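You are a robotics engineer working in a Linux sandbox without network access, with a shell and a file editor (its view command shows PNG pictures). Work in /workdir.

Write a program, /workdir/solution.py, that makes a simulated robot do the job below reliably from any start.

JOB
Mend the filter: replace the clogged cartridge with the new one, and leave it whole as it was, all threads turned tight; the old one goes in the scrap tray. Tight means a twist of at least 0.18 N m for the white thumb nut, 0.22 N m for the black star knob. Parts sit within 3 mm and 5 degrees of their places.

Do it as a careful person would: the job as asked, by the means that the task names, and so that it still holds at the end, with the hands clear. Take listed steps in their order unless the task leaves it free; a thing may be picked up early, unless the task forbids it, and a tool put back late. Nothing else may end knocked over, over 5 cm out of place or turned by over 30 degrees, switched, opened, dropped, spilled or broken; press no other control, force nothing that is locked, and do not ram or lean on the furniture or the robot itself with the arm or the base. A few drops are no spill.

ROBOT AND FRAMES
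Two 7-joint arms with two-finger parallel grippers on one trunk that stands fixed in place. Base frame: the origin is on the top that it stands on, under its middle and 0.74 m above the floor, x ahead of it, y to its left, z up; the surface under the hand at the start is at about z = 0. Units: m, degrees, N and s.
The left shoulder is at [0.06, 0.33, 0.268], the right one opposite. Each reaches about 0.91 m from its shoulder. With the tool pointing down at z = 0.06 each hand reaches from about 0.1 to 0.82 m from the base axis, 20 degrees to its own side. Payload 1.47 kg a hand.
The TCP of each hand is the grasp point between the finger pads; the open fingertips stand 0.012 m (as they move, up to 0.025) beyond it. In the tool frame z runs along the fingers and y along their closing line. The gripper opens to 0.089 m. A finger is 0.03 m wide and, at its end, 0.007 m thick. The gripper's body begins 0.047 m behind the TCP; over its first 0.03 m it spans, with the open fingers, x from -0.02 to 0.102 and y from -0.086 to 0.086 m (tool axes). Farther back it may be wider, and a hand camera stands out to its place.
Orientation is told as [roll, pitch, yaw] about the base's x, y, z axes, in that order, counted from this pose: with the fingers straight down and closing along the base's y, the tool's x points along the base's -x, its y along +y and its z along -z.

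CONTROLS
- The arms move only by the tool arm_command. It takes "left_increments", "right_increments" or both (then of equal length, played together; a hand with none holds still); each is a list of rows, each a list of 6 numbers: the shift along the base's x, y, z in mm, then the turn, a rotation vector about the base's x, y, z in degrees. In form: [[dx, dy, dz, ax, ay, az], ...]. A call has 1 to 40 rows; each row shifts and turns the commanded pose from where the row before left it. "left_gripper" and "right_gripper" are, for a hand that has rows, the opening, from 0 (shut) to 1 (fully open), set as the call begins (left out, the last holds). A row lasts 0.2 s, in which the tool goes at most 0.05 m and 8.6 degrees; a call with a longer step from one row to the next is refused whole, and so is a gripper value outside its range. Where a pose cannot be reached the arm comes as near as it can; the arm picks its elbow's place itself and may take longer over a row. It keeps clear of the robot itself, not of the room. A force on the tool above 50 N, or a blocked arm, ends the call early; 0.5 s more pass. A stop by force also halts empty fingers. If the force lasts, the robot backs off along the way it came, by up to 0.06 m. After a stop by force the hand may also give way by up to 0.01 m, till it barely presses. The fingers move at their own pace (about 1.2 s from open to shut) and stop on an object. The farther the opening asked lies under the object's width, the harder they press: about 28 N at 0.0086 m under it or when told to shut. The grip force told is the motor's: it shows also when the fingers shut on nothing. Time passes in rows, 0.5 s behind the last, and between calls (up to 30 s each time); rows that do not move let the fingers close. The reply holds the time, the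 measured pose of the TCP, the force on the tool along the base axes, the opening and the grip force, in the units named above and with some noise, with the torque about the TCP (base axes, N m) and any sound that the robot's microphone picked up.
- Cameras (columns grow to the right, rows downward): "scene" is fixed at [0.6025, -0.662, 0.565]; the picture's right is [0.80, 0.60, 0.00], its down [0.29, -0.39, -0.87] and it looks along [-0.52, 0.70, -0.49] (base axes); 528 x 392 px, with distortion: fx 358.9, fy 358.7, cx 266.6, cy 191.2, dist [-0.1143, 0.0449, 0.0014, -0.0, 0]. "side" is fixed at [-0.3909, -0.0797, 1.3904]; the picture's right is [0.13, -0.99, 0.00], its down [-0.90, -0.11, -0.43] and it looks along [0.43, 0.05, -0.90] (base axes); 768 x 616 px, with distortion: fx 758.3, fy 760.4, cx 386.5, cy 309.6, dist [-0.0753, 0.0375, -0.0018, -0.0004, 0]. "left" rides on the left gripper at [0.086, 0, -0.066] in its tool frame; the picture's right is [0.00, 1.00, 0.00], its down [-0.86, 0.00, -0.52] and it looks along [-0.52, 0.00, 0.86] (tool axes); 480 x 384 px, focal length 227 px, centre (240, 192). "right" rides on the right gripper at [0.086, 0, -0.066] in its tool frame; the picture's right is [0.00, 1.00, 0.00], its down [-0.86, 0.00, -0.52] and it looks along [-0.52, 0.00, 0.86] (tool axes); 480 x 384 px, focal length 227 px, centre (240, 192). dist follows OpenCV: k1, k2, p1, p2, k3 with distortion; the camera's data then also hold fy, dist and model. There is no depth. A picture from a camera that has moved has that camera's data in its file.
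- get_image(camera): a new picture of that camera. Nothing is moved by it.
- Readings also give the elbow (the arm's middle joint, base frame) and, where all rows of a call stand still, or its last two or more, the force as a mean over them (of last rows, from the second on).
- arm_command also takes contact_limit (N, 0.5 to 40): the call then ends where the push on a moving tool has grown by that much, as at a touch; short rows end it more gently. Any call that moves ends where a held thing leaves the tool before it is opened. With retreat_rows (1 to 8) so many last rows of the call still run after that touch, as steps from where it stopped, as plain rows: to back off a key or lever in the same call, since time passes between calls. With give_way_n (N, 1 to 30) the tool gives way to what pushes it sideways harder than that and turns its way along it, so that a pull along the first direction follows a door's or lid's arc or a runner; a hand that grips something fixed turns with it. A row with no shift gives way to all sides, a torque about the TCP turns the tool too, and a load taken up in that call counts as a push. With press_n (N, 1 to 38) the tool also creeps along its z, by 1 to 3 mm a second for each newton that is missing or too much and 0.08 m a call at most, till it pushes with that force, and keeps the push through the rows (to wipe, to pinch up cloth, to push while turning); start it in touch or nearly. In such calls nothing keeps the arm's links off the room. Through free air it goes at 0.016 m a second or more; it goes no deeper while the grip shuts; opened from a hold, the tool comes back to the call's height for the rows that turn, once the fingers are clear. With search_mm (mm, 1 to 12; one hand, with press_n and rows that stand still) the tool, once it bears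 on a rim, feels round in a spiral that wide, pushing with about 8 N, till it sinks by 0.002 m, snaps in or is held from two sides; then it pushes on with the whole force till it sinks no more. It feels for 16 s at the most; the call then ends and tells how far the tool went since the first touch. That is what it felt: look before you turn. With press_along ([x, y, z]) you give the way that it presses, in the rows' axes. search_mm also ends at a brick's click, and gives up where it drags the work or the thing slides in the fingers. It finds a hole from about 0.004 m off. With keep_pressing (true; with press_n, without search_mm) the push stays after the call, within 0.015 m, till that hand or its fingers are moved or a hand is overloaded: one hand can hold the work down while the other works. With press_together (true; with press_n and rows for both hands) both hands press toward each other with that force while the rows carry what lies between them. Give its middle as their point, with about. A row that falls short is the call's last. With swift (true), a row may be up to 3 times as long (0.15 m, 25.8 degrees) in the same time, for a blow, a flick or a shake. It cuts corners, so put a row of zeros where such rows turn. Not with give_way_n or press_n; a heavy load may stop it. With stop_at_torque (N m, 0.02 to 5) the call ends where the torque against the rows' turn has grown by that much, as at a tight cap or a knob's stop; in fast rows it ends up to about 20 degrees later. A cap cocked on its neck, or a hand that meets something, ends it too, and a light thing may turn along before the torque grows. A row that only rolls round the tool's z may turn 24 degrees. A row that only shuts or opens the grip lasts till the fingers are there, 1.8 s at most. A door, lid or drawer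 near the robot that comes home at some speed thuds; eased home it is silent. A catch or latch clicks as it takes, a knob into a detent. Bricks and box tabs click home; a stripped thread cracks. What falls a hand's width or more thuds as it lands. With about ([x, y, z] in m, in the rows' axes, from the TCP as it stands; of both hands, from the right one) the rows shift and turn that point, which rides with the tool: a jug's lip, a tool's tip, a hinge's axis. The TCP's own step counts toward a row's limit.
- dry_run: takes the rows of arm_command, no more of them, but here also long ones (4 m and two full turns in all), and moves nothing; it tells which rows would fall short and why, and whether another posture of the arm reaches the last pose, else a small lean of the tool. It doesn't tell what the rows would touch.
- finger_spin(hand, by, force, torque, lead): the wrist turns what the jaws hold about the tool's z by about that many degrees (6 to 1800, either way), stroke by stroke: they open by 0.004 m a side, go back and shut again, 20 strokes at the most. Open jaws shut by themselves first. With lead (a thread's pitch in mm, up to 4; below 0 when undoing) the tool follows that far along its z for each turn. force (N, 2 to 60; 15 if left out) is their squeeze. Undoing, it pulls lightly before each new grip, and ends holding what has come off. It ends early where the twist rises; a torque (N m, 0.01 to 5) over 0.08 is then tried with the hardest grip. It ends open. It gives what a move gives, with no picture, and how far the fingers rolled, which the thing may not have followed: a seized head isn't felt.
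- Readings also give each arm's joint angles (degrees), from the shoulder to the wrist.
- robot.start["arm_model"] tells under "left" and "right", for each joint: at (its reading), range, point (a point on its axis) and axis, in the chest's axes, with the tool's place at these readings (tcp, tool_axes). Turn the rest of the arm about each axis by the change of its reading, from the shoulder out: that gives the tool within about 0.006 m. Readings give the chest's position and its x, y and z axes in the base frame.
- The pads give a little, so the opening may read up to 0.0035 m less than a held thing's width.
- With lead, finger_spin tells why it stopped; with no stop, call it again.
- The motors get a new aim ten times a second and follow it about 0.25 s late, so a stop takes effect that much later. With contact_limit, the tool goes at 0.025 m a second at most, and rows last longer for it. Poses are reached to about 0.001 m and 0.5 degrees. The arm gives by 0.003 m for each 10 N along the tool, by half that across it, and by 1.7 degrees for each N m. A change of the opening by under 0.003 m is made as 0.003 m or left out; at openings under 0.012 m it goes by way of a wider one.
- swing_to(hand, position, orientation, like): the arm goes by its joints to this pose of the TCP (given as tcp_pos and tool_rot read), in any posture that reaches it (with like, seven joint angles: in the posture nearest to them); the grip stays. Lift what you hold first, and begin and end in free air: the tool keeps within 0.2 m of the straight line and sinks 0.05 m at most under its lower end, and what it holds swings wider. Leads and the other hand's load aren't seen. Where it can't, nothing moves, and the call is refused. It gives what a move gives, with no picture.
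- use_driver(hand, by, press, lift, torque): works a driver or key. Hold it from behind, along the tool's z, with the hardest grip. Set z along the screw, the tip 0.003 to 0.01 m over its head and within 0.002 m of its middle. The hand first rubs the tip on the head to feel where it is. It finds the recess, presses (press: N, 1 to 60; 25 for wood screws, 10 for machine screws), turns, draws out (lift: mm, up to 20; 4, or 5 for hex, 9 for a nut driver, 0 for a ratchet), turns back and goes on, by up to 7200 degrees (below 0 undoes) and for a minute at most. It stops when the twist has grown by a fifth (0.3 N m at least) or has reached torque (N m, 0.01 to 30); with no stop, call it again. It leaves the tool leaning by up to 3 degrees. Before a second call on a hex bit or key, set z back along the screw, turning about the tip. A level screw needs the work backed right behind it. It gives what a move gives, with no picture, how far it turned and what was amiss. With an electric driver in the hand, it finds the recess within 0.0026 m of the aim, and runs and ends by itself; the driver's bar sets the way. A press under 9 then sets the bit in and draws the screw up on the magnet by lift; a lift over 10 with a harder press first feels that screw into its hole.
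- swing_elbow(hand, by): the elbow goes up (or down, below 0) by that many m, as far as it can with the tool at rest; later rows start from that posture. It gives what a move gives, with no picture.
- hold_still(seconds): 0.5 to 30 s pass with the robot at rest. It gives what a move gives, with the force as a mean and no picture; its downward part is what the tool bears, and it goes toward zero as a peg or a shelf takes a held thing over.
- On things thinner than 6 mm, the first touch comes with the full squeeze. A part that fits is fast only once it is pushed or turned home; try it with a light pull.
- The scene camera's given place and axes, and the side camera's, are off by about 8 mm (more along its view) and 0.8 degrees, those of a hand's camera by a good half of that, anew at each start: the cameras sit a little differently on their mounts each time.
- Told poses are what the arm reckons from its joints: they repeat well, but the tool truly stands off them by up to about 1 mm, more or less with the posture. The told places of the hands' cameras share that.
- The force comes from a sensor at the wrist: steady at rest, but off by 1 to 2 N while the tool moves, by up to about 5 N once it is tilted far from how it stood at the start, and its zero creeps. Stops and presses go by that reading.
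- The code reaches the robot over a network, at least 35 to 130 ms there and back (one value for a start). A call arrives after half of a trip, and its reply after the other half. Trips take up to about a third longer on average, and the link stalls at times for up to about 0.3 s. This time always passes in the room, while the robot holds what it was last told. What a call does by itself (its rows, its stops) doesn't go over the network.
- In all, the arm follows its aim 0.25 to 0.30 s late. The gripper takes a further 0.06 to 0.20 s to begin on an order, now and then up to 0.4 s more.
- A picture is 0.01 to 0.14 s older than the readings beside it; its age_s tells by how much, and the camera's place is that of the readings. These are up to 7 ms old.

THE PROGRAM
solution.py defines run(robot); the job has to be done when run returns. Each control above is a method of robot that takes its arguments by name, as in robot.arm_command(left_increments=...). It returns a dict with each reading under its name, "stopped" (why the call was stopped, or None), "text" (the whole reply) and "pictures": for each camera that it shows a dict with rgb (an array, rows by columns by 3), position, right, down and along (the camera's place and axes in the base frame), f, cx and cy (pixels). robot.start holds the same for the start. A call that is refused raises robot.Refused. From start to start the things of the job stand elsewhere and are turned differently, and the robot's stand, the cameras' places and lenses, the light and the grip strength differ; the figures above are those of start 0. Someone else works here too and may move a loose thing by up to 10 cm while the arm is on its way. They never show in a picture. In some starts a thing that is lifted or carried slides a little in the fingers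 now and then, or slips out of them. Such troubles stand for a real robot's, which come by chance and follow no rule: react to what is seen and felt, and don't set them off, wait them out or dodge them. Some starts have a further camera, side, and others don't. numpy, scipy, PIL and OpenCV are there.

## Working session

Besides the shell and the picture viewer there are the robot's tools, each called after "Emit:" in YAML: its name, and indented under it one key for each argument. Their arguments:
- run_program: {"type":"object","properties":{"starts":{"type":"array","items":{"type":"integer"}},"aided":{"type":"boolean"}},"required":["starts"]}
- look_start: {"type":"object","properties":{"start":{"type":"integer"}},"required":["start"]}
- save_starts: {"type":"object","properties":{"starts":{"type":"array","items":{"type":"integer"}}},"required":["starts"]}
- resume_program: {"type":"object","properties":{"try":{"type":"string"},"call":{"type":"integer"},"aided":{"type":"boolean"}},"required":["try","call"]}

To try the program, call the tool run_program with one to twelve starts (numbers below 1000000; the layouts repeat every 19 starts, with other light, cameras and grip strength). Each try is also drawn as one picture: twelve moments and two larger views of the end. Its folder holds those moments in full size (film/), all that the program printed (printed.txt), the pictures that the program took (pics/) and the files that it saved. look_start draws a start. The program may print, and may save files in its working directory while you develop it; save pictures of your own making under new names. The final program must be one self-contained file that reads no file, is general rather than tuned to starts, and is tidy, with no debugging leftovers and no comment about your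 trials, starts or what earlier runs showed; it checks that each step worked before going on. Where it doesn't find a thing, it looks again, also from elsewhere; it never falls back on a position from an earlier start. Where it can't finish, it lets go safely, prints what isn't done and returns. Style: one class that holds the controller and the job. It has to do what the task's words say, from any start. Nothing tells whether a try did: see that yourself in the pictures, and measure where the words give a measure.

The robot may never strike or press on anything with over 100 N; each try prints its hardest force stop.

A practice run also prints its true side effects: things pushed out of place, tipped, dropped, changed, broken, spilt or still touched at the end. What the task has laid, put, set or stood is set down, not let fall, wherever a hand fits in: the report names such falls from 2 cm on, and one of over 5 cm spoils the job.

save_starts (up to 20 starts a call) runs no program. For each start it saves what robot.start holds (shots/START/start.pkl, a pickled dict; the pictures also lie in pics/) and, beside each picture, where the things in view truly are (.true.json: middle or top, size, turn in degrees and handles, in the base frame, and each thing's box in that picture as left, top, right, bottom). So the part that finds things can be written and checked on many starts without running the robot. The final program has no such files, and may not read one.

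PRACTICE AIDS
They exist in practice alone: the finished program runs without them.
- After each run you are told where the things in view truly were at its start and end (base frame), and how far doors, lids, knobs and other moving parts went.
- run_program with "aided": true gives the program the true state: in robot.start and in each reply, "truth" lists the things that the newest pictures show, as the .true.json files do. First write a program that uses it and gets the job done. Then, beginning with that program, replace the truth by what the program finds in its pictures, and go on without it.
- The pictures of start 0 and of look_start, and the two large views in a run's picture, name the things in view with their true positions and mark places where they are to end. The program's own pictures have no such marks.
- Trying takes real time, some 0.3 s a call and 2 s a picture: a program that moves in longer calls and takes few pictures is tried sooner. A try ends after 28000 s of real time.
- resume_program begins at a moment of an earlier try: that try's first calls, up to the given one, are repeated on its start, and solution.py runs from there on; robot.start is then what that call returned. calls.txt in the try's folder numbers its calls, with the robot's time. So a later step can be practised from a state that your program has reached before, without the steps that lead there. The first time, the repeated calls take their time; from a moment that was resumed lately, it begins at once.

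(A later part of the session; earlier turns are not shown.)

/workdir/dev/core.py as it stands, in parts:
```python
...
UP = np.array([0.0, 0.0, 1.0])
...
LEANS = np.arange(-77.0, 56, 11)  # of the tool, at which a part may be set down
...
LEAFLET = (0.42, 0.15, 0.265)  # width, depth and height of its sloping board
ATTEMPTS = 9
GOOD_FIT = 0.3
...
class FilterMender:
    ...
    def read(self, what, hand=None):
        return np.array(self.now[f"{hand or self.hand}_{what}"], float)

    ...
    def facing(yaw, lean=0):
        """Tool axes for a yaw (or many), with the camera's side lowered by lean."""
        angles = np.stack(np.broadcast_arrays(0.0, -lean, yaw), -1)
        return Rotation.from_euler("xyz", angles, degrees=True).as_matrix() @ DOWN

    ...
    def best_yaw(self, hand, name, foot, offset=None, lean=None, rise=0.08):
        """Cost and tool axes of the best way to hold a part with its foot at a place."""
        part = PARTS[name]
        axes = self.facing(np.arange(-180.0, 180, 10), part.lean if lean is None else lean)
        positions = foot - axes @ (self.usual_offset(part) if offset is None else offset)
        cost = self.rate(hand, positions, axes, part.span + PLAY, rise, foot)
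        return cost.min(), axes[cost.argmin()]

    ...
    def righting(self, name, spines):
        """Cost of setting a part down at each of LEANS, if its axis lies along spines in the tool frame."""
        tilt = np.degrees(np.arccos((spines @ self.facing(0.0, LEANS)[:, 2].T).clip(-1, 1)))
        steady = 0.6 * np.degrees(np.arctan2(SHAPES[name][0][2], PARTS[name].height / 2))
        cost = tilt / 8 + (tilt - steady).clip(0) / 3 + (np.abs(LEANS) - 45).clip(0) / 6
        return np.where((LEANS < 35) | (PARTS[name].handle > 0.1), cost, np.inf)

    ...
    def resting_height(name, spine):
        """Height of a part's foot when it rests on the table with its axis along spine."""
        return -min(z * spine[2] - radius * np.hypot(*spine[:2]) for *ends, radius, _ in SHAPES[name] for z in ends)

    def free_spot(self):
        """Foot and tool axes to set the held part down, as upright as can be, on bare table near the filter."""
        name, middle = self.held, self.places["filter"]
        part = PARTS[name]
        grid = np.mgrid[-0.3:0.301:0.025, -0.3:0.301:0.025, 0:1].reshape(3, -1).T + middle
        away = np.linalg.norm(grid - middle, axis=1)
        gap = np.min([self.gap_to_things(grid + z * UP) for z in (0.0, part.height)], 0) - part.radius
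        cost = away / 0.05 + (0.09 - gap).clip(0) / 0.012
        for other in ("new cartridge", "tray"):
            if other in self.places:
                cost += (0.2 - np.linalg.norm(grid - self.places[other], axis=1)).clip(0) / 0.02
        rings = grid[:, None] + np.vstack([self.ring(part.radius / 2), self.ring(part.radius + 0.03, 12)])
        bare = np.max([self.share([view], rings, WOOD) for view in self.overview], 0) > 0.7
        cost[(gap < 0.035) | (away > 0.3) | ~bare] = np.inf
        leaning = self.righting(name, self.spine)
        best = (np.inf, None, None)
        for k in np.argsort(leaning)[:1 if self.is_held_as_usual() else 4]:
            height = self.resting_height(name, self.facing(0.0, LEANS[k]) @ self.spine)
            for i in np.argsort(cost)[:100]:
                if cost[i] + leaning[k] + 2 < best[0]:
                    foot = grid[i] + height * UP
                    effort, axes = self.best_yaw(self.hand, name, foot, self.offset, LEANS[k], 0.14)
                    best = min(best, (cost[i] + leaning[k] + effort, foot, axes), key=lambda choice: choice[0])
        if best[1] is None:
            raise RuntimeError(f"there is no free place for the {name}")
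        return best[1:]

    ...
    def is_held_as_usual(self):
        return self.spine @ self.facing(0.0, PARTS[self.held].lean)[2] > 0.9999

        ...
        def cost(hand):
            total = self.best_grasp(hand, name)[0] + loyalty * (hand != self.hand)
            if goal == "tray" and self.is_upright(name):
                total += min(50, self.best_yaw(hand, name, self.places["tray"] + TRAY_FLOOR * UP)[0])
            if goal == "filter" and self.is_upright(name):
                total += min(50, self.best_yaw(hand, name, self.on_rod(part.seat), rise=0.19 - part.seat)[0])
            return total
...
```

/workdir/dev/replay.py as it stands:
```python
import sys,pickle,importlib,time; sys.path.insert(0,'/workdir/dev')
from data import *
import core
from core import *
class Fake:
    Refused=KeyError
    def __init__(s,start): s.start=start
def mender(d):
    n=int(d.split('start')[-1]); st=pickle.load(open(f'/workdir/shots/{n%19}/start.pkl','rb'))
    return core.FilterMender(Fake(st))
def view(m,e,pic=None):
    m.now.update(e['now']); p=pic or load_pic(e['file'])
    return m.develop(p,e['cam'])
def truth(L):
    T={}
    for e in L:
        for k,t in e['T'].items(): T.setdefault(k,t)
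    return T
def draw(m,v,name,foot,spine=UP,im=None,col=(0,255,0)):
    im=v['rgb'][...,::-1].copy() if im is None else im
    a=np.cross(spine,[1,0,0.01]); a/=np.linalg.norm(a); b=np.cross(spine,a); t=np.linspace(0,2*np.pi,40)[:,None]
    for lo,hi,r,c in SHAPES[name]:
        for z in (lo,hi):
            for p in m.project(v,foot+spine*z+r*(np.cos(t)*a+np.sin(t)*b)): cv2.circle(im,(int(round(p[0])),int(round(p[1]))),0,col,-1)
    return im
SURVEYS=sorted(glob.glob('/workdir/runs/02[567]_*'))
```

```bash
cd /workdir && sed -n 760,1200p dev/core.py; cat dev/aid.py; cat dev/plan_test.py
```

```text
        return max((self.fit(views, name, self.on_rod(height), spread=(0.001, 0.001, 0.003))
                    for height in np.arange(PARTS[name].seat, ROD_TIP + 0.005, 0.006)), key=lambda fit: fit[0])

    def search(self, name):
        """Find a part again: on the rod, near where it was last, or anywhere on the table."""
        last = self.last_seen[name]
        if np.linalg.norm(last - self.places["filter"]) < 0.08:
            _, quality, foot, _ = self.examine_rod(name)
            if quality > GOOD_FIT:
                self.places[name], self.spines[name] = self.on_rod(foot[2]), UP
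                return
        tried = []
        for point, distance in [(last, 0.35)] + [(np.array(point), 0.5) for point in [last, *SWEEP]]:
            self.use_nearer_hand(point, distance)
            views = self.look_at(point, distance, (-10, -10))
            for spot, sure in self.spots(views, name, point, distance):
                if sure < 0.4 or any(np.linalg.norm(spot - other) < 0.025 for other in tried):
                    continue
                tried.append(spot)
                _, quality, foot, spine = self.examine(name, spot)
                if quality > GOOD_FIT:
                    if spine[2] > 0.97:
                        handle = foot + spine * PARTS[name].handle
                        foot, spine = np.r_[handle[:2], foot[2] if foot[2] > 0.003 else 0], UP
                    self.places[name], self.spines[name] = foot, spine
                    return
        raise LookupError(f"the {name} is nowhere to be seen")

    # ---------------------------------------------------------------- handling

    def on_rod(self, height):
        return self.places["filter"] + height * UP

    def is_on_rod(self, name):
        return np.linalg.norm((self.places[name] - self.places["filter"])[:2]) < 0.008

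    def on_filter(self):
        """The parts on the rod, from the lowest to the highest."""
        names = [name for name in PARTS if name in self.places and self.is_on_rod(name)]
        return sorted(names, key=lambda name: PARTS[name].seat + PARTS[name].height)

    def is_upright(self, name):
        return self.spines[name][2] > 0.999

    def is_held_as_usual(self):
        return self.spine @ self.facing(0.0, PARTS[self.held].lean)[2] > 0.9999

    def rise(self, name):
        """The lift that takes a part clear of the table, or of the rod if it is on it."""
        return ROD_TIP + 0.028 - self.places[name][2] if self.is_on_rod(name) else 0.06

    def better_hand(self, name, goal, loyalty=3):
        part = PARTS[name]

        def cost(hand):
            total = self.best_grasp(hand, name)[0] + loyalty * (hand != self.hand)
            if goal == "tray" and self.is_upright(name):
                total += min(50, self.best_yaw(hand, name, self.places["tray"] + TRAY_FLOOR * UP)[0])
            if goal == "filter" and self.is_upright(name):
                total += min(50, self.best_yaw(hand, name, self.on_rod(part.seat), rise=0.19 - part.seat)[0])
            return total
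        return min(HANDS, key=cost)

    def reach_down(self, name, position, axes):
        self.move(position, axes, contact_limit=6)
        if np.linalg.norm(self.tcp() - position) > 0.004:
            self.failures.append((self.hand, position, axes))
            self.forget(name)
            raise RuntimeError(f"something keeps the fingers from the {name}")
        self.settle(position, axes)

    def grip(self, name, width):
        self.set_opening(0)
        if abs(self.read("opening") - width) > 0.005:
            self.forget(name)
            raise RuntimeError(f"the {name} is not between the fingers")

    def hold(self, name, position, axes):
        """Note that the part is in the fingers, which were at the given pose when they shut."""
        self.offset, self.spine = (self.places[name] - position) @ axes, self.spines[name] @ axes
        self.held = name
        self.forget(name)

    def take_off(self, name):
        """Unscrew a part if it is threaded, and lift it off the rod."""
        part, rise = PARTS[name], self.rise(name)
        cost, position, axes = self.best_grasp(self.hand, name)
        if not np.isfinite(cost):
            raise RuntimeError(f"the {name} cannot be reached on the filter")
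        self.set_opening(part.width + PLAY)
        self.travel([*position[:2], 0.23], axes)
        seated = abs(self.places[name][2] - part.seat) < 1e-6
        if seated:
            self.sight(self.look(), name, 0.002)
        position = self.places[name] - axes @ self.usual_offset(part)
        self.reach_down(name, position, axes)
        self.grip(name, part.width)
        if part.catch:
            if seated:
                across = axes[:2, 1] / 0.0004
                self.calibrate(np.r_[np.zeros(6), across, across @ self.tcp()[:2]])
            self.tight.discard(name)
            for _ in range(6):
                if "come off" in (self.call("finger_spin", hand=self.hand, by=-1800, lead=-1.0, force=25)["stopped"] or ""):
                    break
            else:
                raise RuntimeError(f"the {name} does not come off its thread")
            self.grip(name, part.width)
        self.hold(name, self.places[name] - axes @ self.usual_offset(part), axes)
        stopped = (self.move(self.tcp() + 0.012 * UP, contact_limit=12)
                   or self.move([*self.tcp()[:2], position[2] + rise], contact_limit=12))
        if stopped:
            raise RuntimeError(f"the {name} does not lift off: {stopped}")
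        if part.catch:
            self.straighten()

    def straighten(self):
        """Turn the wrist back after strokes on a thread, and bring the elbow up again."""
        joints = self.read("joint angles")
        roll = -joints[6] * self.forward(self.hand, joints)[3][0, 6]
        self.rows([[0, 0, 0, *(roll / 24).tolist()]] * 24)
        self.call("swing_elbow", hand=self.hand, by=0.2)

    def pick_up(self, name):
        """Come down on a loose part in steps, looking each time whether it is still there."""
        part = PARTS[name]
        width = part.width if self.is_upright(name) else part.span
        cost, position, axes = self.best_grasp(self.hand, name)
        if not np.isfinite(cost):
            raise RuntimeError(f"the {name} cannot be reached")
        self.set_opening(width + PLAY)
        self.travel(position + 0.08 * UP, axes)
        views = []
        for reach, height in ((0.018, 0.04), (0.006, 0.0)):
            before = self.places[name] + self.spines[name] * part.handle
            views.append(self.look())
            self.locate(name, views, reach)
            position = position + (self.places[name] + self.spines[name] * part.handle - before) * [1, 1, 0]
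            self.reach_down(name, position + height * UP, axes)
        self.grip(name, width)
        self.hold(name, position, axes)
        if self.move(self.tcp() + 0.05 * UP):
            raise RuntimeError(f"the {name} does not lift")

    def release(self, foot, rise):
        """Let go of the held part, whose foot should be at a place, and look whether it stands there."""
        name, upright, self.held = self.held, self.is_held_as_usual(), None
        self.set_opening(PARTS[name].span + PLAY)
        self.places[name], self.spines[name] = foot, UP
        self.move(self.tcp() + rise * UP)
        if not upright:
            self.forget(name)
        elif name not in self.tight:
            view = self.look()
            self.locate(name, [view], 0.009)
            if np.linalg.norm(self.places[name] - foot) < 0.003 and not self.is_on_rod(name):
                self.places[name] = foot
                self.sight(view, name, 0.002)

    def set_down(self, foot, axes):
        position = foot - axes @ self.offset
        self.travel(position + 0.045 * UP, axes)
        self.move(position - 0.008 * UP, axes, contact_limit=4)
        if self.tcp()[2] > position[2] + 0.012 + 0.004 * self.setbacks:
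            self.failures.append((self.hand, position, axes))
            raise RuntimeError(f"something is under the {self.held}")
        self.release(foot, 0.08)

    def scrap(self):
        """Stand the held part in the tray, after a look whether the tray is still there."""
        for _ in range(4):
            foot = self.places["tray"] + TRAY_FLOOR * UP
            cost, axes = self.best_yaw(self.hand, self.held, foot, rise=0.11)
            if not np.isfinite(cost):
                raise RuntimeError("the tray cannot be reached")
            self.travel(foot - axes @ self.offset + 0.11 * UP, axes)
            spot, sure = self.spots([self.look()] + self.look_from_afar(), "tray", foot, 0.16)[0]
            if sure > 0.5:
                if np.linalg.norm((spot - foot)[:2]) < 0.025:
                    return self.set_down(foot, axes)
                self.places["tray"] = spot * [1, 1, 0]
        raise RuntimeError("the tray is not to be seen")

    def mount(self):
        """Lower the held part over the rod onto its seat, and turn it tight if it is threaded."""
        name = self.held
        part = PARTS[name]
        rise = ROD_TIP + 0.028 - part.seat
        cost, axes = self.best_yaw(self.hand, name, self.on_rod(part.seat), rise=rise)
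        if not np.isfinite(cost):
            raise RuntimeError("the filter cannot be reached")
        self.travel(self.on_rod(part.seat + rise) - axes @ self.offset, axes)
        self.check_hold()
        self.settle(self.on_rod(ROD_TIP + 0.012) - axes @ self.offset, axes)
        position = self.on_rod(part.seat + part.catch) - axes @ self.offset
        for step in range(6):
            if step % 2:
                self.rows([STILL] * 3, press_n=8, search_mm=4)
                position[:2] = self.tcp()[:2]
            else:
                self.move(position - 0.003 * UP, contact_limit=4)
            if self.tcp()[2] < position[2] + 0.0018:
                break
        else:
            raise RuntimeError(f"the {name} does not go on")
        if part.catch:
            self.tighten()
        self.release(self.on_rod(part.seat), 0.235 - self.tcp()[2])
        if part.catch:
            self.straighten()

    def check_hold(self):
        pass

    def tighten(self):
        name, self.held, top = self.held, None, self.tcp()[2]
        self.last_seen[name] = self.places["filter"]
        for share in (1, 1, 1, 1, 1, 0.75, 0.75):
            stopped = self.call("finger_spin", hand=self.hand, by=1800, lead=1.0, force=20,
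                                torque=share * PARTS[name].torque)["stopped"]
            if stopped:
                break
        if "rose to the torque" not in (stopped or "") or top - self.tcp()[2] < 0.002:
            raise RuntimeError(f"the {name} does not turn tight: {stopped}")
        self.tight.add(name)
        self.held = name

    def back_off(self):
        """After a setback: open an empty hand, and lift it or its load straight up and clear."""
        near_rod = np.linalg.norm((self.tcp() - self.places["filter"])[:2]) < 0.05
        if not self.held and self.read("opening") < 0.05:
            self.set_opening(0.065)
        lowest = self.tcp() + self.axes() @ (self.offset if self.held else 0.025 * UP)
        rise = (ROD_TIP + 0.03 if near_rod else 0.07) - lowest[2]
        if rise > 0.005 and self.move(self.tcp() + rise * UP, contact_limit=15) and self.held and near_rod:
            self.held = None
            self.set_opening(0.075)
            self.move([*self.tcp()[:2], 0.235], contact_limit=15)

    # ---------------------------------------------------------------- the job

    def has_arrived(self, name, goal):
        part, foot = PARTS[name], self.places[name]
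        middle = foot + self.spines[name] * part.height / 2
        if goal == "tray":
            return np.linalg.norm((middle - self.places["tray"])[:2]) < 0.05
        if goal == "table":
            return self.is_upright(name) and np.linalg.norm((foot - self.places["filter"])[:2]) > 0.09 + part.radius
        return self.is_on_rod(name) and abs(foot[2] - part.seat) < 0.003 and (not part.catch or name in self.tight)

    def bring(self, name, goal):
        """Get a part onto the table, into the tray or onto the filter, from wherever it turns out to be."""
        self.setbacks, self.failures, trouble = 0, [], None
        for _ in range(ATTEMPTS):
            try:
                if trouble:
                    self.back_off()
                    trouble = None
                if self.held:
                    self.set_down(*self.free_spot())
                if name not in self.places:
                    self.search(name)
                if self.has_arrived(name, goal):
                    return
                self.use(self.better_hand(name, goal))
                if not self.evidence[self.hand] and not self.get_bearings():
                    raise RuntimeError("the filter is not to be seen")
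                upright = self.is_upright(name)
                if self.is_on_rod(name):
                    self.take_off(name)
                else:
                    self.pick_up(name)
                if upright and goal == "tray":
                    self.scrap()
                elif upright and goal == "filter":
                    self.mount()
                else:
                    self.set_down(*self.free_spot())
            except RuntimeError as error:
                self.setbacks, trouble = self.setbacks + 1, error
        raise LookupError(f"the {name} could not be brought to the {goal}: {trouble}")

    def work(self):
        steps = [("knob", "table"), ("bell", "table"), ("nut", "table"), ("old cartridge", "tray"),
                 ("new cartridge", "filter"), ("nut", "filter"), ("bell", "filter"), ("knob", "filter")]
        try:
            self.survey()
            while steps:
                self.bring(*steps[0])
                steps.pop(0)
        except (RuntimeError, LookupError) as error:
            print(f"Stopped: {error}. Not done: " + ", ".join(f"{name} to the {goal}" for name, goal in steps))
        self.leave()

    def leave(self):
        """Put down what is still held and take the hand away."""
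        try:
            if "filter" in self.places:
                self.back_off()
            if self.held:
                self.set_down(*self.free_spot())
            self.rest()
        except RuntimeError as error:
            print(f"The arm is not back at rest: {error}")


def run(robot):
    FilterMender(robot).work()
import json,traceback,builtins
LOG=open('notes.txt','w',buffering=1)
def note(*a): builtins.print(*a,file=LOG)
def print(*a): note(*a); builtins.print(*a)
np.set_printoptions(precision=4,suppress=True,linewidth=200)
NAMES={'knob':'black star knob','bell':'clear filter bell','nut':'white thumb nut','old cartridge':'clogged cartridge','new cartridge':'cartridge','tray':'scrap tray','leaflet':'leaflet'}
def mm(x): return (np.asarray(x)*1000).round(1)
class Dev(FilterMender):
    truth={}; shots=0; handled=set()
    def grip(self,name,width): self.handled.add(NAMES[name]); super().grip(name,width)
    def release(self,*a): self.handled.add(NAMES[self.held]); super().release(*a)
    def note(self,*a): note('   ',self.now['time'],*a)
    def call(self,control,**k):
        held=self.held
        try: r=super().call(control,**k)
        except RuntimeError as e:
            self.note('CALL FAILED',control,e,self.tcp(),self.now.get('heard')); raise
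        if control=='get_image':
            for t in r.get('truth') or []:
                o=self.truth.get(t['name'])
                if o and 'centre' in t and t['name'] not in self.handled and np.linalg.norm(np.subtract(t['centre'],o['centre']))>.004: self.note('MOVED',t['name'],o['centre'],t['centre'],t['tilt'],'tcp',self.tcp())
                if t['name']!=NAMES.get(self.held): self.handled.discard(t['name'])
                self.truth[t['name']]=t
            p=r['pictures'][k['camera']]; self.shots+=1
            with open('log.jsonl','a') as f: f.write(json.dumps(dict(cam=k['camera'],position=list(map(float,p['position'])),held=self.held,truth=r.get('truth'),mount={h:e.tolist() for h,e in self.mount_error.items()},now={a:b for a,b in self.now.items() if a.startswith(('left','right','time'))}))+'\n')
        else:
            if r['stopped'] and not any(s in r['stopped'] for s in('as much as','come off','rose to')): self.note(control,'STOPPED',r['stopped'],self.tcp())
            if r.get('heard'): self.note('HEARD',r['heard'])
            if control=='swing_to':
                d=np.abs(self.read('joint angles')-k['like']).max(); e=np.linalg.norm(self.tcp()-k['position'])
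                if d>25 or e>0.002: self.note('swing off',np.array(k['like']).round(),self.read('joint angles'),e)
            if control=='swing_elbow': self.note('elbow',self.read('joint angles'))
            if control=='finger_spin' and r['stopped']: self.note('spin',r['stopped'][:22],self.tcp()[2])
        return r
    def off(self,name):
        t=self.truth.get(NAMES[name])
        if not t or name not in self.places: return t and (t['centre'],t['tilt'])
        return 'err',mm(self.places[name]+self.spines[name]*PARTS[name].height/2-t['centre']),'tilt',round(np.degrees(np.arccos(self.spines[name][2]))),t['tilt']
    def fit(self,*a,**k):
        r=super().fit(*a,**k); self.qs=getattr(self,'qs',[])[-3:]+[round(float(r[1]),2)]; return r
    def locate(self,name,views,reach):
        self.qs=[]
        try: super().locate(name,views,reach)
        finally: self.note('locate',name,self.qs,*(self.off(name) or ()))
    def sight(self,view,name,spread):
        r=super().sight(view,name,spread)
        if spread<.005: self.note('sight',name,r,self.qs[-1],mm(self.places['filter']),mm(self.mount_error[self.hand]))
        return r
    def search(self,name):
        super().search(name); self.note('FOUND',name,self.places[name],self.spines[name],*(self.off(name) or ()))
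    def examine(self,name,spot):
        r=super().examine(name,spot); self.note('examine',name,spot,np.round(r[:2],2),r[2],r[3].round(2),'tilt',round(np.degrees(np.arccos(r[3][2].clip(-1,1)))),[self.truth.get(NAMES[name],{}).get(k) for k in('centre','tilt')]); return r
    def examine_rod(self,name):
        r=super().examine_rod(name); self.note('examine rod',name,np.round(r[:2],2),r[2],*(self.off(name) or ())); return r
    def find_leaflet(self):
        r=super().find_leaflet(); t=self.truth.get('leaflet'); self.note('leaflet',r,t and (t['centre'],t['yaw'])); return r
    def spots(self,views,name,around,reach):
        r=super().spots(views,name,around,reach)
        if reach>.15: self.note('spots',name,[(mm(p).round().tolist(),round(float(s),2)) for p,s in r[:2]],self.truth.get(NAMES.get(name,'clear filter bell'),{}).get('centre'))
        return r
    def in_hand(self,tag):
        if not self.truth: return
        v=self.look(); t=self.truth.get(NAMES[self.held]); p=PARTS[self.held]
        if t:
            o=np.array(t['centre'])-self.tcp()-self.axes()@(self.offset+self.spine*p.height/2); d=o@self.facing(self.read('tool_rot')[2])
            self.note('SLID' if np.abs(d).max()>.003 or (t['tilt']>2 and self.is_held_as_usual()) else 'in hand',tag,self.held,mm(d),t['tilt'])
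    def check_hold(self):
        self.in_hand('mount'); super().check_hold()
    def travel(self,position,axes):
        if self.held: self.in_hand('before')
        super().travel(position,axes)
        if self.held: self.in_hand('after'); self.note('joints',self.read('joint angles'))
    def rows(self,rows,**k):
        r=super().rows(rows,**k)
        if 'search_mm' in k: self.note('SEARCHED',self.held,r,self.tcp())
        return r
def wrap(n):
    base=getattr(Dev,n)
    def f(self,*a):
        note(self.now['time'],n,self.hand,self.held,a[:1] if n!='bring' else a)
        try: return base(self,*a)
        except (RuntimeError,LookupError) as e:
            note('TROUBLE',n,e); raise
    setattr(Dev,n,f)
for n in ('take_off','pick_up','set_down','mount','scrap','search','get_bearings','back_off','survey'): wrap(n)
def run(robot):
    d=Dev(robot)
    try: d.work(); note('END',d.now['time'],d.shots,[(t['name'],t.get('centre'),t.get('tilt')) for t in d.truth.values() if 'tilt' in t])
    except Exception: print('CRASH',traceback.format_exc()[-900:])
from replay import *
from multiprocessing import Pool
np.set_printoptions(precision=2)
class Sim(core.FilterMender):
    def setup(s,d,seed,mode):
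        L=load_run(d); s.T=truth(L); s.rng=np.random.default_rng(seed); s.mode=mode; s.log=[]; s.real={}; s.gaps=[1,1]
        s.overview=[core.FilterMender.develop(s,load_pic(e['file']),e['cam']) for e in L if e['now']['time']<40 and not s.now.update(e['now'])]
        s.now.update(L[-1]['now']); s.hand=L[-1]['cam']; s.done=False
    def survey(s):
        T=s.T; t=T.get('leaflet')
        if t: y=np.radians(t['yaw']); s.leaflet=np.r_[np.array(t['centre'][:2])+0.02*np.array([np.sin(y),-np.cos(y)]),t['yaw']]
        else: s.leaflet=np.array([-.2,-.05,128])
        for n,k in (('filter','black star knob'),('tray','scrap tray'),('new cartridge','cartridge')): s.places[n]=np.r_[T[k]['centre'][:2],0]
        s.places.update({n:s.on_rod(p.seat) for n,p in PARTS.items() if n!='new cartridge'}); s.get_bearings()
    def put(s,p,a):
        j,room=s.inverse(s.hand,p,a)
        if room[0]<-5: s.log.append('UNREACH'); return
        s.now.update({s.hand+'_tcp_pos':np.array(p),s.hand+'_tool_rot':Rotation.from_matrix(a@DOWN).as_euler('xyz',degrees=True),s.hand+'_joint angles':j[0]})
        g,ap,_=s.clearance(s.hand,j,float(s.read('opening')),skip=None); s.gaps[1]=min(s.gaps[1],ap[0])
    def follow(s,P,A,**k): s.put(P[-1],A[-1])
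    def call(s,c,**k):
        if c=='swing_to':
            p,a=s.forward(s.hand,k['like'])[:2]; s.put(np.array(k['position']),a[0])
        return {'stopped':'come off' if c=='finger_spin' else None}
    def set_opening(s,o): s.now[s.hand+'_opening']=min(o,FULL_OPENING)
    def grip(s,n,w): s.set_opening(w)
    def look(s,c=None): return {'told':(0,[s.axes()[:,1]])}
    def look_from_afar(s): return []
    def sight(s,*a): s.evidence[s.hand]=[1]; return True
    def calibrate(s,*a): pass
    def straighten(s): pass
    def tighten(s): s.tight.add(s.held)
    def spots(s,v,n,a,r): return [(s.places[n],1)]
    def use(s,h):
        if h!=s.hand: s.log.append(h[0].upper())
        super().use(h)
    def locate(s,n,v,reach):
        if s.mode and reach==.006 and not s.done and s.rng.random()<(1 if n=='knob' else .3):
            old=s.places[n]; s.forget(n); s.done=True; p=PARTS[n]
            while 1:
                t=np.radians(s.rng.choice(p.tilts[1:])) if s.mode==2 else 0; b=s.rng.uniform(0,7); sp=np.array([np.sin(t)*np.cos(b),np.sin(t)*np.sin(b),np.cos(t)])
                f=old*[1,1,0]+np.r_[s.rng.uniform(-.07,.07,2)*s.mode,s.resting_height(n,sp)]
                if min(s.gap_to_things(np.array([f,f+sp*p.height])))>p.radius+.003: break
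            s.real[n]=f,sp; s.log.append(f'<{n} {f[:2]} {np.degrees(t):.0f}>'); raise RuntimeError('moved')
    def release(s,foot,rise):
        n=s.held; sp=s.axes()@s.spine; t=np.degrees(np.arccos(sp[2].clip(-1,1))); lim={'knob':28,'nut':60,'bell':33}.get(n,38)
        if t>1: s.log.append(f'tilt{t:.0f}')
        t=0 if t<lim else np.radians(min(PARTS[n].tilts[1:],key=lambda x:abs(x-t))); b=np.arctan2(sp[1],sp[0]); sp=np.array([np.sin(t)*np.cos(b),np.sin(t)*np.sin(b),np.cos(t)])
        s.real[n]=np.r_[foot[:2],s.resting_height(n,sp)],sp; super().release(foot,rise)
        if not np.allclose(foot[:2],s.places['filter'][:2]): s.log.append(f'{n[:3]}{foot[:2]}')
    def search(s,n):
        f=s.real[n][0]; s.use_nearer_hand(f,.22); k=len(s.look_at(f,.22,(0,25,25))); s.log.append(f'v{k}'); s.places[n],s.spines[n]=s.real[n]
    def back_off(s):
        import sys
        super().back_off()
def wrap(n):
    base=getattr(Sim,n)
    def f(s,*a):
        try: return base(s,*a)
        except RuntimeError as e:
            if str(e)!='moved': s.log.append(f'!{n[:4]}:{str(e)[-7:]}')
            raise
    setattr(Sim,n,f)
for n in ('take_off','pick_up','set_down','mount','free_spot','rest','search'): wrap(n)
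def one(a):
    d,seed,mode=a; m=Sim(mender(d).robot); m.setup(d,seed,mode); core.print=lambda x:m.log.append('FAIL')
    t=time.time(); m.work(); return f"{d.split('start')[-1]} {seed} apart {m.gaps[1]:.3f} {time.time()-t:.0f}s "+' '.join(m.log).replace('  ',' ')
if __name__=='__main__':
    mode=int(sys.argv[1]); seeds=range(int(sys.argv[2]),int(sys.argv[3]))
    for r in Pool(2).imap(one,[(d,k*100+i,mode) for k in seeds for i,d in enumerate(SURVEYS[:19])]):
        if mode==0 or '!' in r or 'UNR' in r or len(sys.argv)>4: print(r[:420])
```

```bash
cd /workdir && python3 - <<'EOF'
s=open('dev/core.py').read()
old=s[s.index("        leaning = self.righting(name, self.spine)\n"):s.index("        if best[1] is None:\n")]
new='''        leaning, usual = self.righting(name, self.spine), self.is_held_as_usual()
        best = (np.inf, None, None)
        for i in np.argsort(cost)[:120]:
            if cost[i] + leaning.min() + 2 >= best[0]:
                break
            regrasp = 0 if usual else self.best_yaw(self.hand, name, grid[i], rise=0.14)[0]
            for k in np.argsort(leaning)[:1 if usual else 4]:
                if cost[i] + regrasp + leaning[k] + 2 < best[0]:
                    foot = grid[i] + self.resting_height(name, self.facing(0.0, LEANS[k]) @ self.spine) * UP
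                    effort, axes = self.best_yaw(self.hand, name, foot, self.offset, LEANS[k], 0.14)
                    best = min(best, (cost[i] + regrasp + leaning[k] + effort, foot, axes), key=lambda way: way[0])
'''
s=s.replace(old,new)
s=s.replace("cost = tilt / 8 + (tilt - steady).clip(0) / 3 + (np.abs(LEANS) - 45).clip(0) / 6","cost = tilt / 8 + (tilt - steady).clip(0) / 1.5 + (np.abs(LEANS) - 45).clip(0) / 6")
s=s.replace("ATTEMPTS = 9","ATTEMPTS = 12")
open('dev/core.py','w').write(s)
EOF
cd dev; time OMP_NUM_THREADS=1 python3 plan_test.py 2 0 2; time OMP_NUM_THREADS=1 python3 plan_test.py 1 0 2
```

```text
6 7 apart 0.077 9s kno[0.37 0.1 ] bel[ 0.47 -0. ] nut[0.27 0.12] old[0.24 0.3 ] <knob [0.23 0.18] 58> v3 !pick:reached !pick:reached tilt2 kno[0.35 0.12] v3
16 16 apart 0.037 22s kno[0.2 0.07] bel[ 0.3 -0.25] nut[ 0.1 -0.08] old[0.03 0.17] <bell [ 0.33 -0.39] 90> v2 !pick:reached !pick:reached !pick:reached !pick:reached !pick:reached !pick:reached !pick:reached !pick:reached !pick:reached !pick:reached !pick:reached FAIL
0 101 apart 0.016 21s kno[ 0.27 -0.23] bel[0.42 0.17] nut[0.3 0.12] old[0.24 0.3 ] <knob [ 0.19 -0.14] 58> v3 !pick:reached tilt14 kno[ 0.27 -0.23] v3
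12 112 apart 0.034 27s kno[0.37 0.1 ] bel[0.5 0.02] nut[ 0.37 -0. ] old[0.24 0.3 ] <new cartridge [ 0.37 -0.06] 90> v3 !pick:reached tilt28 new[ 0.22 -0.23] v3
14 114 apart 0.030 42s kno[0.35 0.12] bel[0.15 0.12] nut[0.47 0.12] old[0.24 0.3 ] <nut [0.5 0.16] 110> v3 !set_:the arm tilt49 nut[0.47 0.12] v3
17 117 apart 0.033 29s kno[0.37 0.15] bel[0.5 0.1] nut[0.27 0.17] old[0.24 0.35] <nut [0.27 0.11] 110> v3 !pick:reached !pick:reached !pick:reached tilt39 nut[ 0.25 -0.18] v3
18 118 apart 0.043 21s kno[0.37 0.1 ] bel[ 0.47 -0. ] nut[0.27 0.12] old[0.24 0.3 ] <bell [ 0.59 -0.02] 90> v3 !pick:reached !pick:reached tilt18 bel[0.47 0.02] v3
Still running in the background as job /tmp/bash_jobs.1000/c1a5d60c43df (pid 5269).
real	7m45.929s
user	15m1.504s
sys	0m8.131s
```

```bash
kill -- -$(cat /tmp/bash_jobs.1000/c1a5d60c43df/pid); cd /workdir && cat dev/core.py dev/aid.py > solution.py
```

```text
(no output)
```

Emit:
run_program:
  starts: [1,3,4,9,19,21,26,27]
  aided: true

```text
start 1: the program ran to its end; ended at 274 s after 53 calls; force stops 0; side effects: none; picture: runs/029_start1/film.png
truly, at the start (base frame, m): cartridge middle [0.256, -0.177, 0.03], turned 70.0 degrees; clear filter bell middle [0.22, -0.03, 0.091], turned -90.0 degrees; white thumb nut middle [0.22, -0.03, 0.104], turned -90.0 degrees; black star knob middle [0.22, -0.03, 0.161], turned -90.0 degrees; clogged cartridge middle [0.22, -0.03, 0.064], turned -90.0 degrees; filter scrap top [0.24, 0.305, 0.004], turned -90.0 degrees; leaflet middle [0.481, -0.262, 0.133], turned -86.0 degrees; scrap tray middle [0.24, 0.305, 0.015], turned -90.0 degrees
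truly, at the end (base frame, m): cartridge middle [0.256, -0.177, 0.03], turned 70.0 degrees; clear filter bell middle [0.22, -0.03, 0.091], turned -90.0 degrees; white thumb nut middle [0.22, -0.03, 0.104], turned -90.0 degrees; black star knob middle [0.345, 0.121, 0.014], turned 90.0 degrees; clogged cartridge middle [0.22, -0.03, 0.064], turned -90.0 degrees; filter scrap top [0.24, 0.305, 0.004], turned -90.0 degrees; scrap tray middle [0.24, 0.305, 0.015], turned -90.0 degrees; leaflet middle [0.481, -0.262, 0.133], turned -86.0 degrees
solution.py:1107: RuntimeWarning: invalid value encountered in arccos
  return 'err',mm(self.places[name]+self.spines[name]*PARTS[name].height/2-t['centre']),'tilt',round(np.degrees(np.arccos(self.spines[name][2]))),t['tilt']
CRASH ^^^^^
  File "solution.py", line 1080, in release
    def release(self,*a): self.handled.add(NAMES[self.held]); super().release(*a)
                                                              ~~~~~~~~~~~~~~~^^^^
  File "solution.py", line 916, in release
    self.locate(name, [view], 0.009)
    ~~~~~~~~~~~^^^^^^^^^^^^^^^^^^^^^
  File "solution.py", line 1113, in locate
    finally: self.note('locate',name,self.qs,*(self.off(name) or ()))
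                                               ~~~~~~~~^^^^^^
  File "solution.py", line 1107, in off
    return 'err',mm(self.places[name]+self.spines[name]*PARTS[name].height/2-t['centre']),'tilt',round(np.degrees(np.arccos(self.spines[name][2]))),t['tilt']
                                                                                                 ~~~~~^^^^^^^^^^^^^^^^^^^^^^^^^^^^^^^^^^^^^^^^^^^^^
ValueError: cannot convert float NaN to integer

start 3: the program ran to its end; ended at 1391 s after 519 calls; force stops 0; side effects: none; picture: runs/029_start3/film.png
truly, at the start (base frame, m): cartridge middle [0.182, -0.316, 0.03], turned 140.0 degrees; clear filter bell middle [0.22, -0.03, 0.091], turned -90.0 degrees; white thumb nut middle [0.22, -0.03, 0.104], turned -90.0 degrees; black star knob middle [0.22, -0.03, 0.161], turned -90.0 degrees; clogged cartridge middle [0.22, -0.03, 0.064], turned -90.0 degrees; filter scrap top [0.24, 0.305, 0.004], turned -90.0 degrees; leaflet middle [0.462, -0.34, 0.133], turned -108.0 degrees; scrap tray middle [0.24, 0.305, 0.015], turned -90.0 degrees
truly, at the end (base frame, m): cartridge middle [0.221, -0.03, 0.064], turned -160.0 degrees; clear filter bell middle [0.411, 0.564, 0.043], turned -86.0 degrees; white thumb nut middle [0.22, -0.03, 0.104], turned 89.0 degrees; black star knob middle [0.296, 0.099, 0.017], turned 12.0 degrees; clogged cartridge middle [0.244, 0.301, 0.034], turned -160.0 degrees; filter scrap top [0.24, 0.305, 0.004], turned -90.0 degrees
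Stopped: the bell could not be brought to the filter: the bell is not where it should be. Not done: bell to the filter, knob to the filter

start 4: the program ran to its end; ended at 619 s after 152 calls; force stops 0; side effects: none; picture: runs/029_start4/film.png
truly, at the start (base frame, m): cartridge middle [0.248, 0.069, 0.03], turned 3.0 degrees; clear filter bell middle [0.177, -0.064, 0.091], turned 135.0 degrees; white thumb nut middle [0.177, -0.064, 0.104], turned 135.0 degrees; black star knob middle [0.177, -0.064, 0.161], turned 135.0 degrees; clogged cartridge middle [0.177, -0.064, 0.064], turned 135.0 degrees; filter scrap top [0.4, -0.315, 0.004], turned 135.0 degrees; scrap tray middle [0.4, -0.315, 0.015], turned 135.0 degrees
truly, at the end (base frame, m): cartridge middle [0.177, -0.063, 0.064], turned -7.0 degrees; clear filter bell middle [0.452, 0.036, 0.057], turned 155.0 degrees; white thumb nut middle [0.303, -0.164, 0.01], turned -107.0 degrees; black star knob middle [0.377, -0.089, 0.014], turned -74.0 degrees; clogged cartridge middle [0.402, -0.312, 0.034], turned 155.0 degrees; filter scrap top [0.4, -0.315, 0.004], turned 135.0 degrees; scrap tray middle [0.4, -0.315, 0.015], turned 135.0 degrees
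solution.py:1107: RuntimeWarning: invalid value encountered in arccos
  return 'err',mm(self.places[name]+self.spines[name]*PARTS[name].height/2-t['centre']),'tilt',round(np.degrees(np.arccos(self.spines[name][2]))),t['tilt']
CRASH 0])
    ~~~~~~~~~~^^^^^^^^^^^
  File "solution.py", line 1033, in bring
    self.pick_up(name)
    ~~~~~~~~~~~~^^^^^^
  File "solution.py", line 1150, in f
    try: return base(self,*a)
                ~~~~^^^^^^^^^
  File "solution.py", line 898, in pick_up
    self.locate(name, views, reach)
    ~~~~~~~~~~~^^^^^^^^^^^^^^^^^^^^
  File "solution.py", line 1113, in locate
    finally: self.note('locate',name,self.qs,*(self.off(name) or ()))
                                               ~~~~~~~~^^^^^^
  File "solution.py", line 1107, in off
    return 'err',mm(self.places[name]+self.spines[name]*PARTS[name].height/2-t['centre']),'tilt',round(np.degrees(np.arccos(self.spines[name][2]))),t['tilt']
                                                                                                 ~~~~~^^^^^^^^^^^^^^^^^^^^^^^^^^^^^^^^^^^^^^^^^^^^^
ValueError: cannot convert float NaN to integer

start 9: the program ran to its end; ended at 1095 s after 236 calls; force stops 0; side effects: none; picture: runs/029_start9/film.png
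truly, at the start (base frame, m): cartridge middle [0.336, -0.159, 0.03], turned 90.0 degrees; clear filter bell middle [0.247, -0.078, 0.091], turned -45.0 degrees; white thumb nut middle [0.247, -0.078, 0.104], turned -45.0 degrees; black star knob middle [0.247, -0.078, 0.161], turned -45.0 degrees; clogged cartridge middle [0.247, -0.078, 0.064], turned -45.0 degrees; filter scrap top [0.025, 0.173, 0.004], turned -45.0 degrees; leaflet middle [0.489, 0.025, 0.133], turned -37.0 degrees
truly, at the end (base frame, m): cartridge middle [0.247, -0.078, 0.064], turned -40.0 degrees; clear filter bell middle [0.247, -0.077, 0.091], turned -55.0 degrees; white thumb nut middle [0.247, -0.078, 0.104], turned -71.0 degrees; black star knob middle [0.247, -0.078, 0.161], turned -89.0 degrees; clogged cartridge middle [0.024, 0.17, 0.034], turned -115.0 degrees; filter scrap top [0.025, 0.173, 0.004], turned -45.0 degrees

start 19: the program ran to its end; ended at 304 s after 72 calls; force stops 0; side effects: none; picture: runs/029_start19/film.png
truly, at the start (base frame, m): cartridge middle [0.094, -0.097, 0.03], turned -177.0 degrees; clear filter bell middle [0.22, -0.03, 0.091], turned -90.0 degrees; white thumb nut middle [0.22, -0.03, 0.104], turned -90.0 degrees; black star knob middle [0.22, -0.03, 0.161], turned -90.0 degrees; clogged cartridge middle [0.22, -0.03, 0.064], turned -90.0 degrees; filter scrap top [0.24, 0.305, 0.004], turned -90.0 degrees; leaflet middle [0.468, -0.165, 0.133], turned -90.0 degrees; scrap tray middle [0.24, 0.305, 0.015], turned -90.0 degrees
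truly, at the end (base frame, m): cartridge middle [0.094, -0.097, 0.03], turned -177.0 degrees; clear filter bell middle [0.146, 0.12, 0.057], turned -170.0 degrees; white thumb nut middle [0.22, -0.03, 0.104], turned -90.0 degrees; black star knob middle [0.32, 0.12, 0.014], turned 91.0 degrees; clogged cartridge middle [0.22, -0.03, 0.064], turned -90.0 degrees; filter scrap top [0.24, 0.305, 0.004], turned -90.0 degrees; scrap tray middle [0.24, 0.305, 0.015], turned -90.0 degrees; leaflet middle [0.468, -0.165, 0.133], turned -90.0 degrees
solution.py:1107: RuntimeWarning: invalid value encountered in arccos
  return 'err',mm(self.places[name]+self.spines[name]*PARTS[name].height/2-t['centre']),'tilt',round(np.degrees(np.arccos(self.spines[name][2]))),t['tilt']
CRASH ^^^^^
  File "solution.py", line 1080, in release
    def release(self,*a): self.handled.add(NAMES[self.held]); super().release(*a)
                                                              ~~~~~~~~~~~~~~~^^^^
  File "solution.py", line 916, in release
    self.locate(name, [view], 0.009)
    ~~~~~~~~~~~^^^^^^^^^^^^^^^^^^^^^
  File "solution.py", line 1113, in locate
    finally: self.note('locate',name,self.qs,*(self.off(name) or ()))
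                                               ~~~~~~~~^^^^^^
  File "solution.py", line 1107, in off
    return 'err',mm(self.places[name]+self.spines[name]*PARTS[name].height/2-t['centre']),'tilt',round(np.degrees(np.arccos(self.spines[name][2]))),t['tilt']
                                                                                                 ~~~~~^^^^^^^^^^^^^^^^^^^^^^^^^^^^^^^^^^^^^^^^^^^^^
ValueError: cannot convert float NaN to integer

start 21: the program ran to its end; ended at 687 s after 194 calls; force stops 0; side effects: none; picture: runs/029_start21/film.png
truly, at the start (base frame, m): cartridge middle [0.238, -0.319, 0.03], turned 156.0 degrees; clear filter bell middle [0.22, -0.03, 0.091], turned -90.0 degrees; white thumb nut middle [0.22, -0.03, 0.104], turned -90.0 degrees; black star knob middle [0.22, -0.03, 0.161], turned -90.0 degrees; clogged cartridge middle [0.22, -0.03, 0.064], turned -90.0 degrees; filter scrap top [0.24, 0.305, 0.004], turned -90.0 degrees; leaflet middle [0.47, -0.115, 0.133], turned -94.0 degrees
truly, at the end (base frame, m): cartridge middle [0.22, -0.03, 0.064], turned 136.0 degrees; clear filter bell middle [0.146, 0.12, 0.057], turned -171.0 degrees; white thumb nut middle [0.442, 0.24, 0.01], turned 107.0 degrees; black star knob middle [0.294, 0.12, 0.014], turned 80.0 degrees; clogged cartridge middle [0.24, 0.309, 0.034], turned -120.0 degrees; filter scrap top [0.24, 0.305, 0.004], turned -90.0 degrees; scrap tray middle [0.24, 0.305, 0.015], turned -90.0 degrees; leaflet middle [0.47, -0.115, 0.133], turned -94.0 degrees
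solution.py:1107: RuntimeWarning: invalid value encountered in arccos
  return 'err',mm(self.places[name]+self.spines[name]*PARTS[name].height/2-t['centre']),'tilt',round(np.degrees(np.arccos(self.spines[name][2]))),t['tilt']
CRASH 0])
    ~~~~~~~~~~^^^^^^^^^^^
  File "solution.py", line 1033, in bring
    self.pick_up(name)
    ~~~~~~~~~~~~^^^^^^
  File "solution.py", line 1150, in f
    try: return base(self,*a)
                ~~~~^^^^^^^^^
  File "solution.py", line 898, in pick_up
    self.locate(name, views, reach)
    ~~~~~~~~~~~^^^^^^^^^^^^^^^^^^^^
  File "solution.py", line 1113, in locate
    finally: self.note('locate',name,self.qs,*(self.off(name) or ()))
                                               ~~~~~~~~^^^^^^
  File "solution.py", line 1107, in off
    return 'err',mm(self.places[name]+self.spines[name]*PARTS[name].height/2-t['centre']),'tilt',round(np.degrees(np.arccos(self.spines[name][2]))),t['tilt']
                                                                                                 ~~~~~^^^^^^^^^^^^^^^^^^^^^^^^^^^^^^^^^^^^^^^^^^^^^
ValueError: cannot convert float NaN to integer

start 26: the program ran to its end; ended at 753 s after 338 calls; force stops 0; side effects: none; picture: runs/029_start26/film.png
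truly, at the start (base frame, m): cartridge middle [0.193, -0.249, 0.03], turned -59.0 degrees; clear filter bell middle [0.22, -0.03, 0.091], turned -90.0 degrees; white thumb nut middle [0.22, -0.03, 0.104], turned -90.0 degrees; black star knob middle [0.22, -0.03, 0.161], turned -90.0 degrees; clogged cartridge middle [0.22, -0.03, 0.064], turned -90.0 degrees; filter scrap top [0.24, 0.305, 0.004], turned -90.0 degrees; leaflet middle [0.481, -0.198, 0.133], turned -96.0 degrees
truly, at the end (base frame, m): cartridge middle [0.193, -0.249, 0.03], turned -59.0 degrees; clear filter bell middle [0.194, 0.145, 0.043], turned -127.0 degrees; white thumb nut middle [0.22, -0.03, 0.104], turned -90.0 degrees; black star knob middle [0.346, 0.121, 0.014], turned 91.0 degrees; clogged cartridge middle [0.22, -0.03, 0.064], turned -90.0 degrees; filter scrap top [0.24, 0.305, 0.004], turned -90.0 degrees
Stopped: the bell could not be brought to the table: the bell is not where it should be. Not done: bell to the table, nut to the table, old cartridge to the tray, new cartridge to the filter, nut to the filter, bell to the filter, knob to the filter

start 27: the program ran to its end; ended at 593 s after 149 calls; force stops 0; side effects: none; picture: runs/029_start27/film.png
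truly, at the start (base frame, m): cartridge middle [0.265, -0.12, 0.03], turned -121.0 degrees; clear filter bell middle [0.22, 0.02, 0.091], turned -90.0 degrees; white thumb nut middle [0.22, 0.02, 0.104], turned -90.0 degrees; black star knob middle [0.22, 0.02, 0.161], turned -90.0 degrees; clogged cartridge middle [0.22, 0.02, 0.064], turned -90.0 degrees; filter scrap top [0.24, 0.355, 0.004], turned -90.0 degrees; scrap tray middle [0.24, 0.355, 0.015], turned -90.0 degrees; leaflet middle [0.493, -0.199, 0.133], turned -104.0 degrees
truly, at the end (base frame, m): cartridge middle [0.22, 0.019, 0.064], turned -111.0 degrees; clear filter bell middle [0.47, 0.144, 0.057], turned -100.0 degrees; white thumb nut middle [0.37, 0.07, 0.01], turned 21.0 degrees; black star knob middle [0.345, 0.17, 0.014], turned 120.0 degrees; clogged cartridge middle [0.243, 0.352, 0.034], turned -50.0 degrees; filter scrap top [0.24, 0.355, 0.004], turned -90.0 degrees; leaflet middle [0.493, -0.199, 0.133], turned -104.0 degrees; scrap tray middle [0.24, 0.355, 0.015], turned -90.0 degrees
solution.py:1107: RuntimeWarning: invalid value encountered in arccos
  return 'err',mm(self.places[name]+self.spines[name]*PARTS[name].height/2-t['centre']),'tilt',round(np.degrees(np.arccos(self.spines[name][2]))),t['tilt']
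CRASH ^^^^^
  File "solution.py", line 1080, in release
    def release(self,*a): self.handled.add(NAMES[self.held]); super().release(*a)
                                                              ~~~~~~~~~~~~~~~^^^^
  File "solution.py", line 916, in release
    self.locate(name, [view], 0.009)
    ~~~~~~~~~~~^^^^^^^^^^^^^^^^^^^^^
  File "solution.py", line 1113, in locate
    finally: self.note('locate',name,self.qs,*(self.off(name) or ()))
                                               ~~~~~~~~^^^^^^
  File "solution.py", line 1107, in off
    return 'err',mm(self.places[name]+self.spines[name]*PARTS[name].height/2-t['centre']),'tilt',round(np.degrees(np.arccos(self.spines[name][2]))),t['tilt']
                                                                                                 ~~~~~^^^^^^^^^^^^^^^^^^^^^^^^^^^^^^^^^^^^^^^^^^^^^
ValueError: cannot convert float NaN to integer
```

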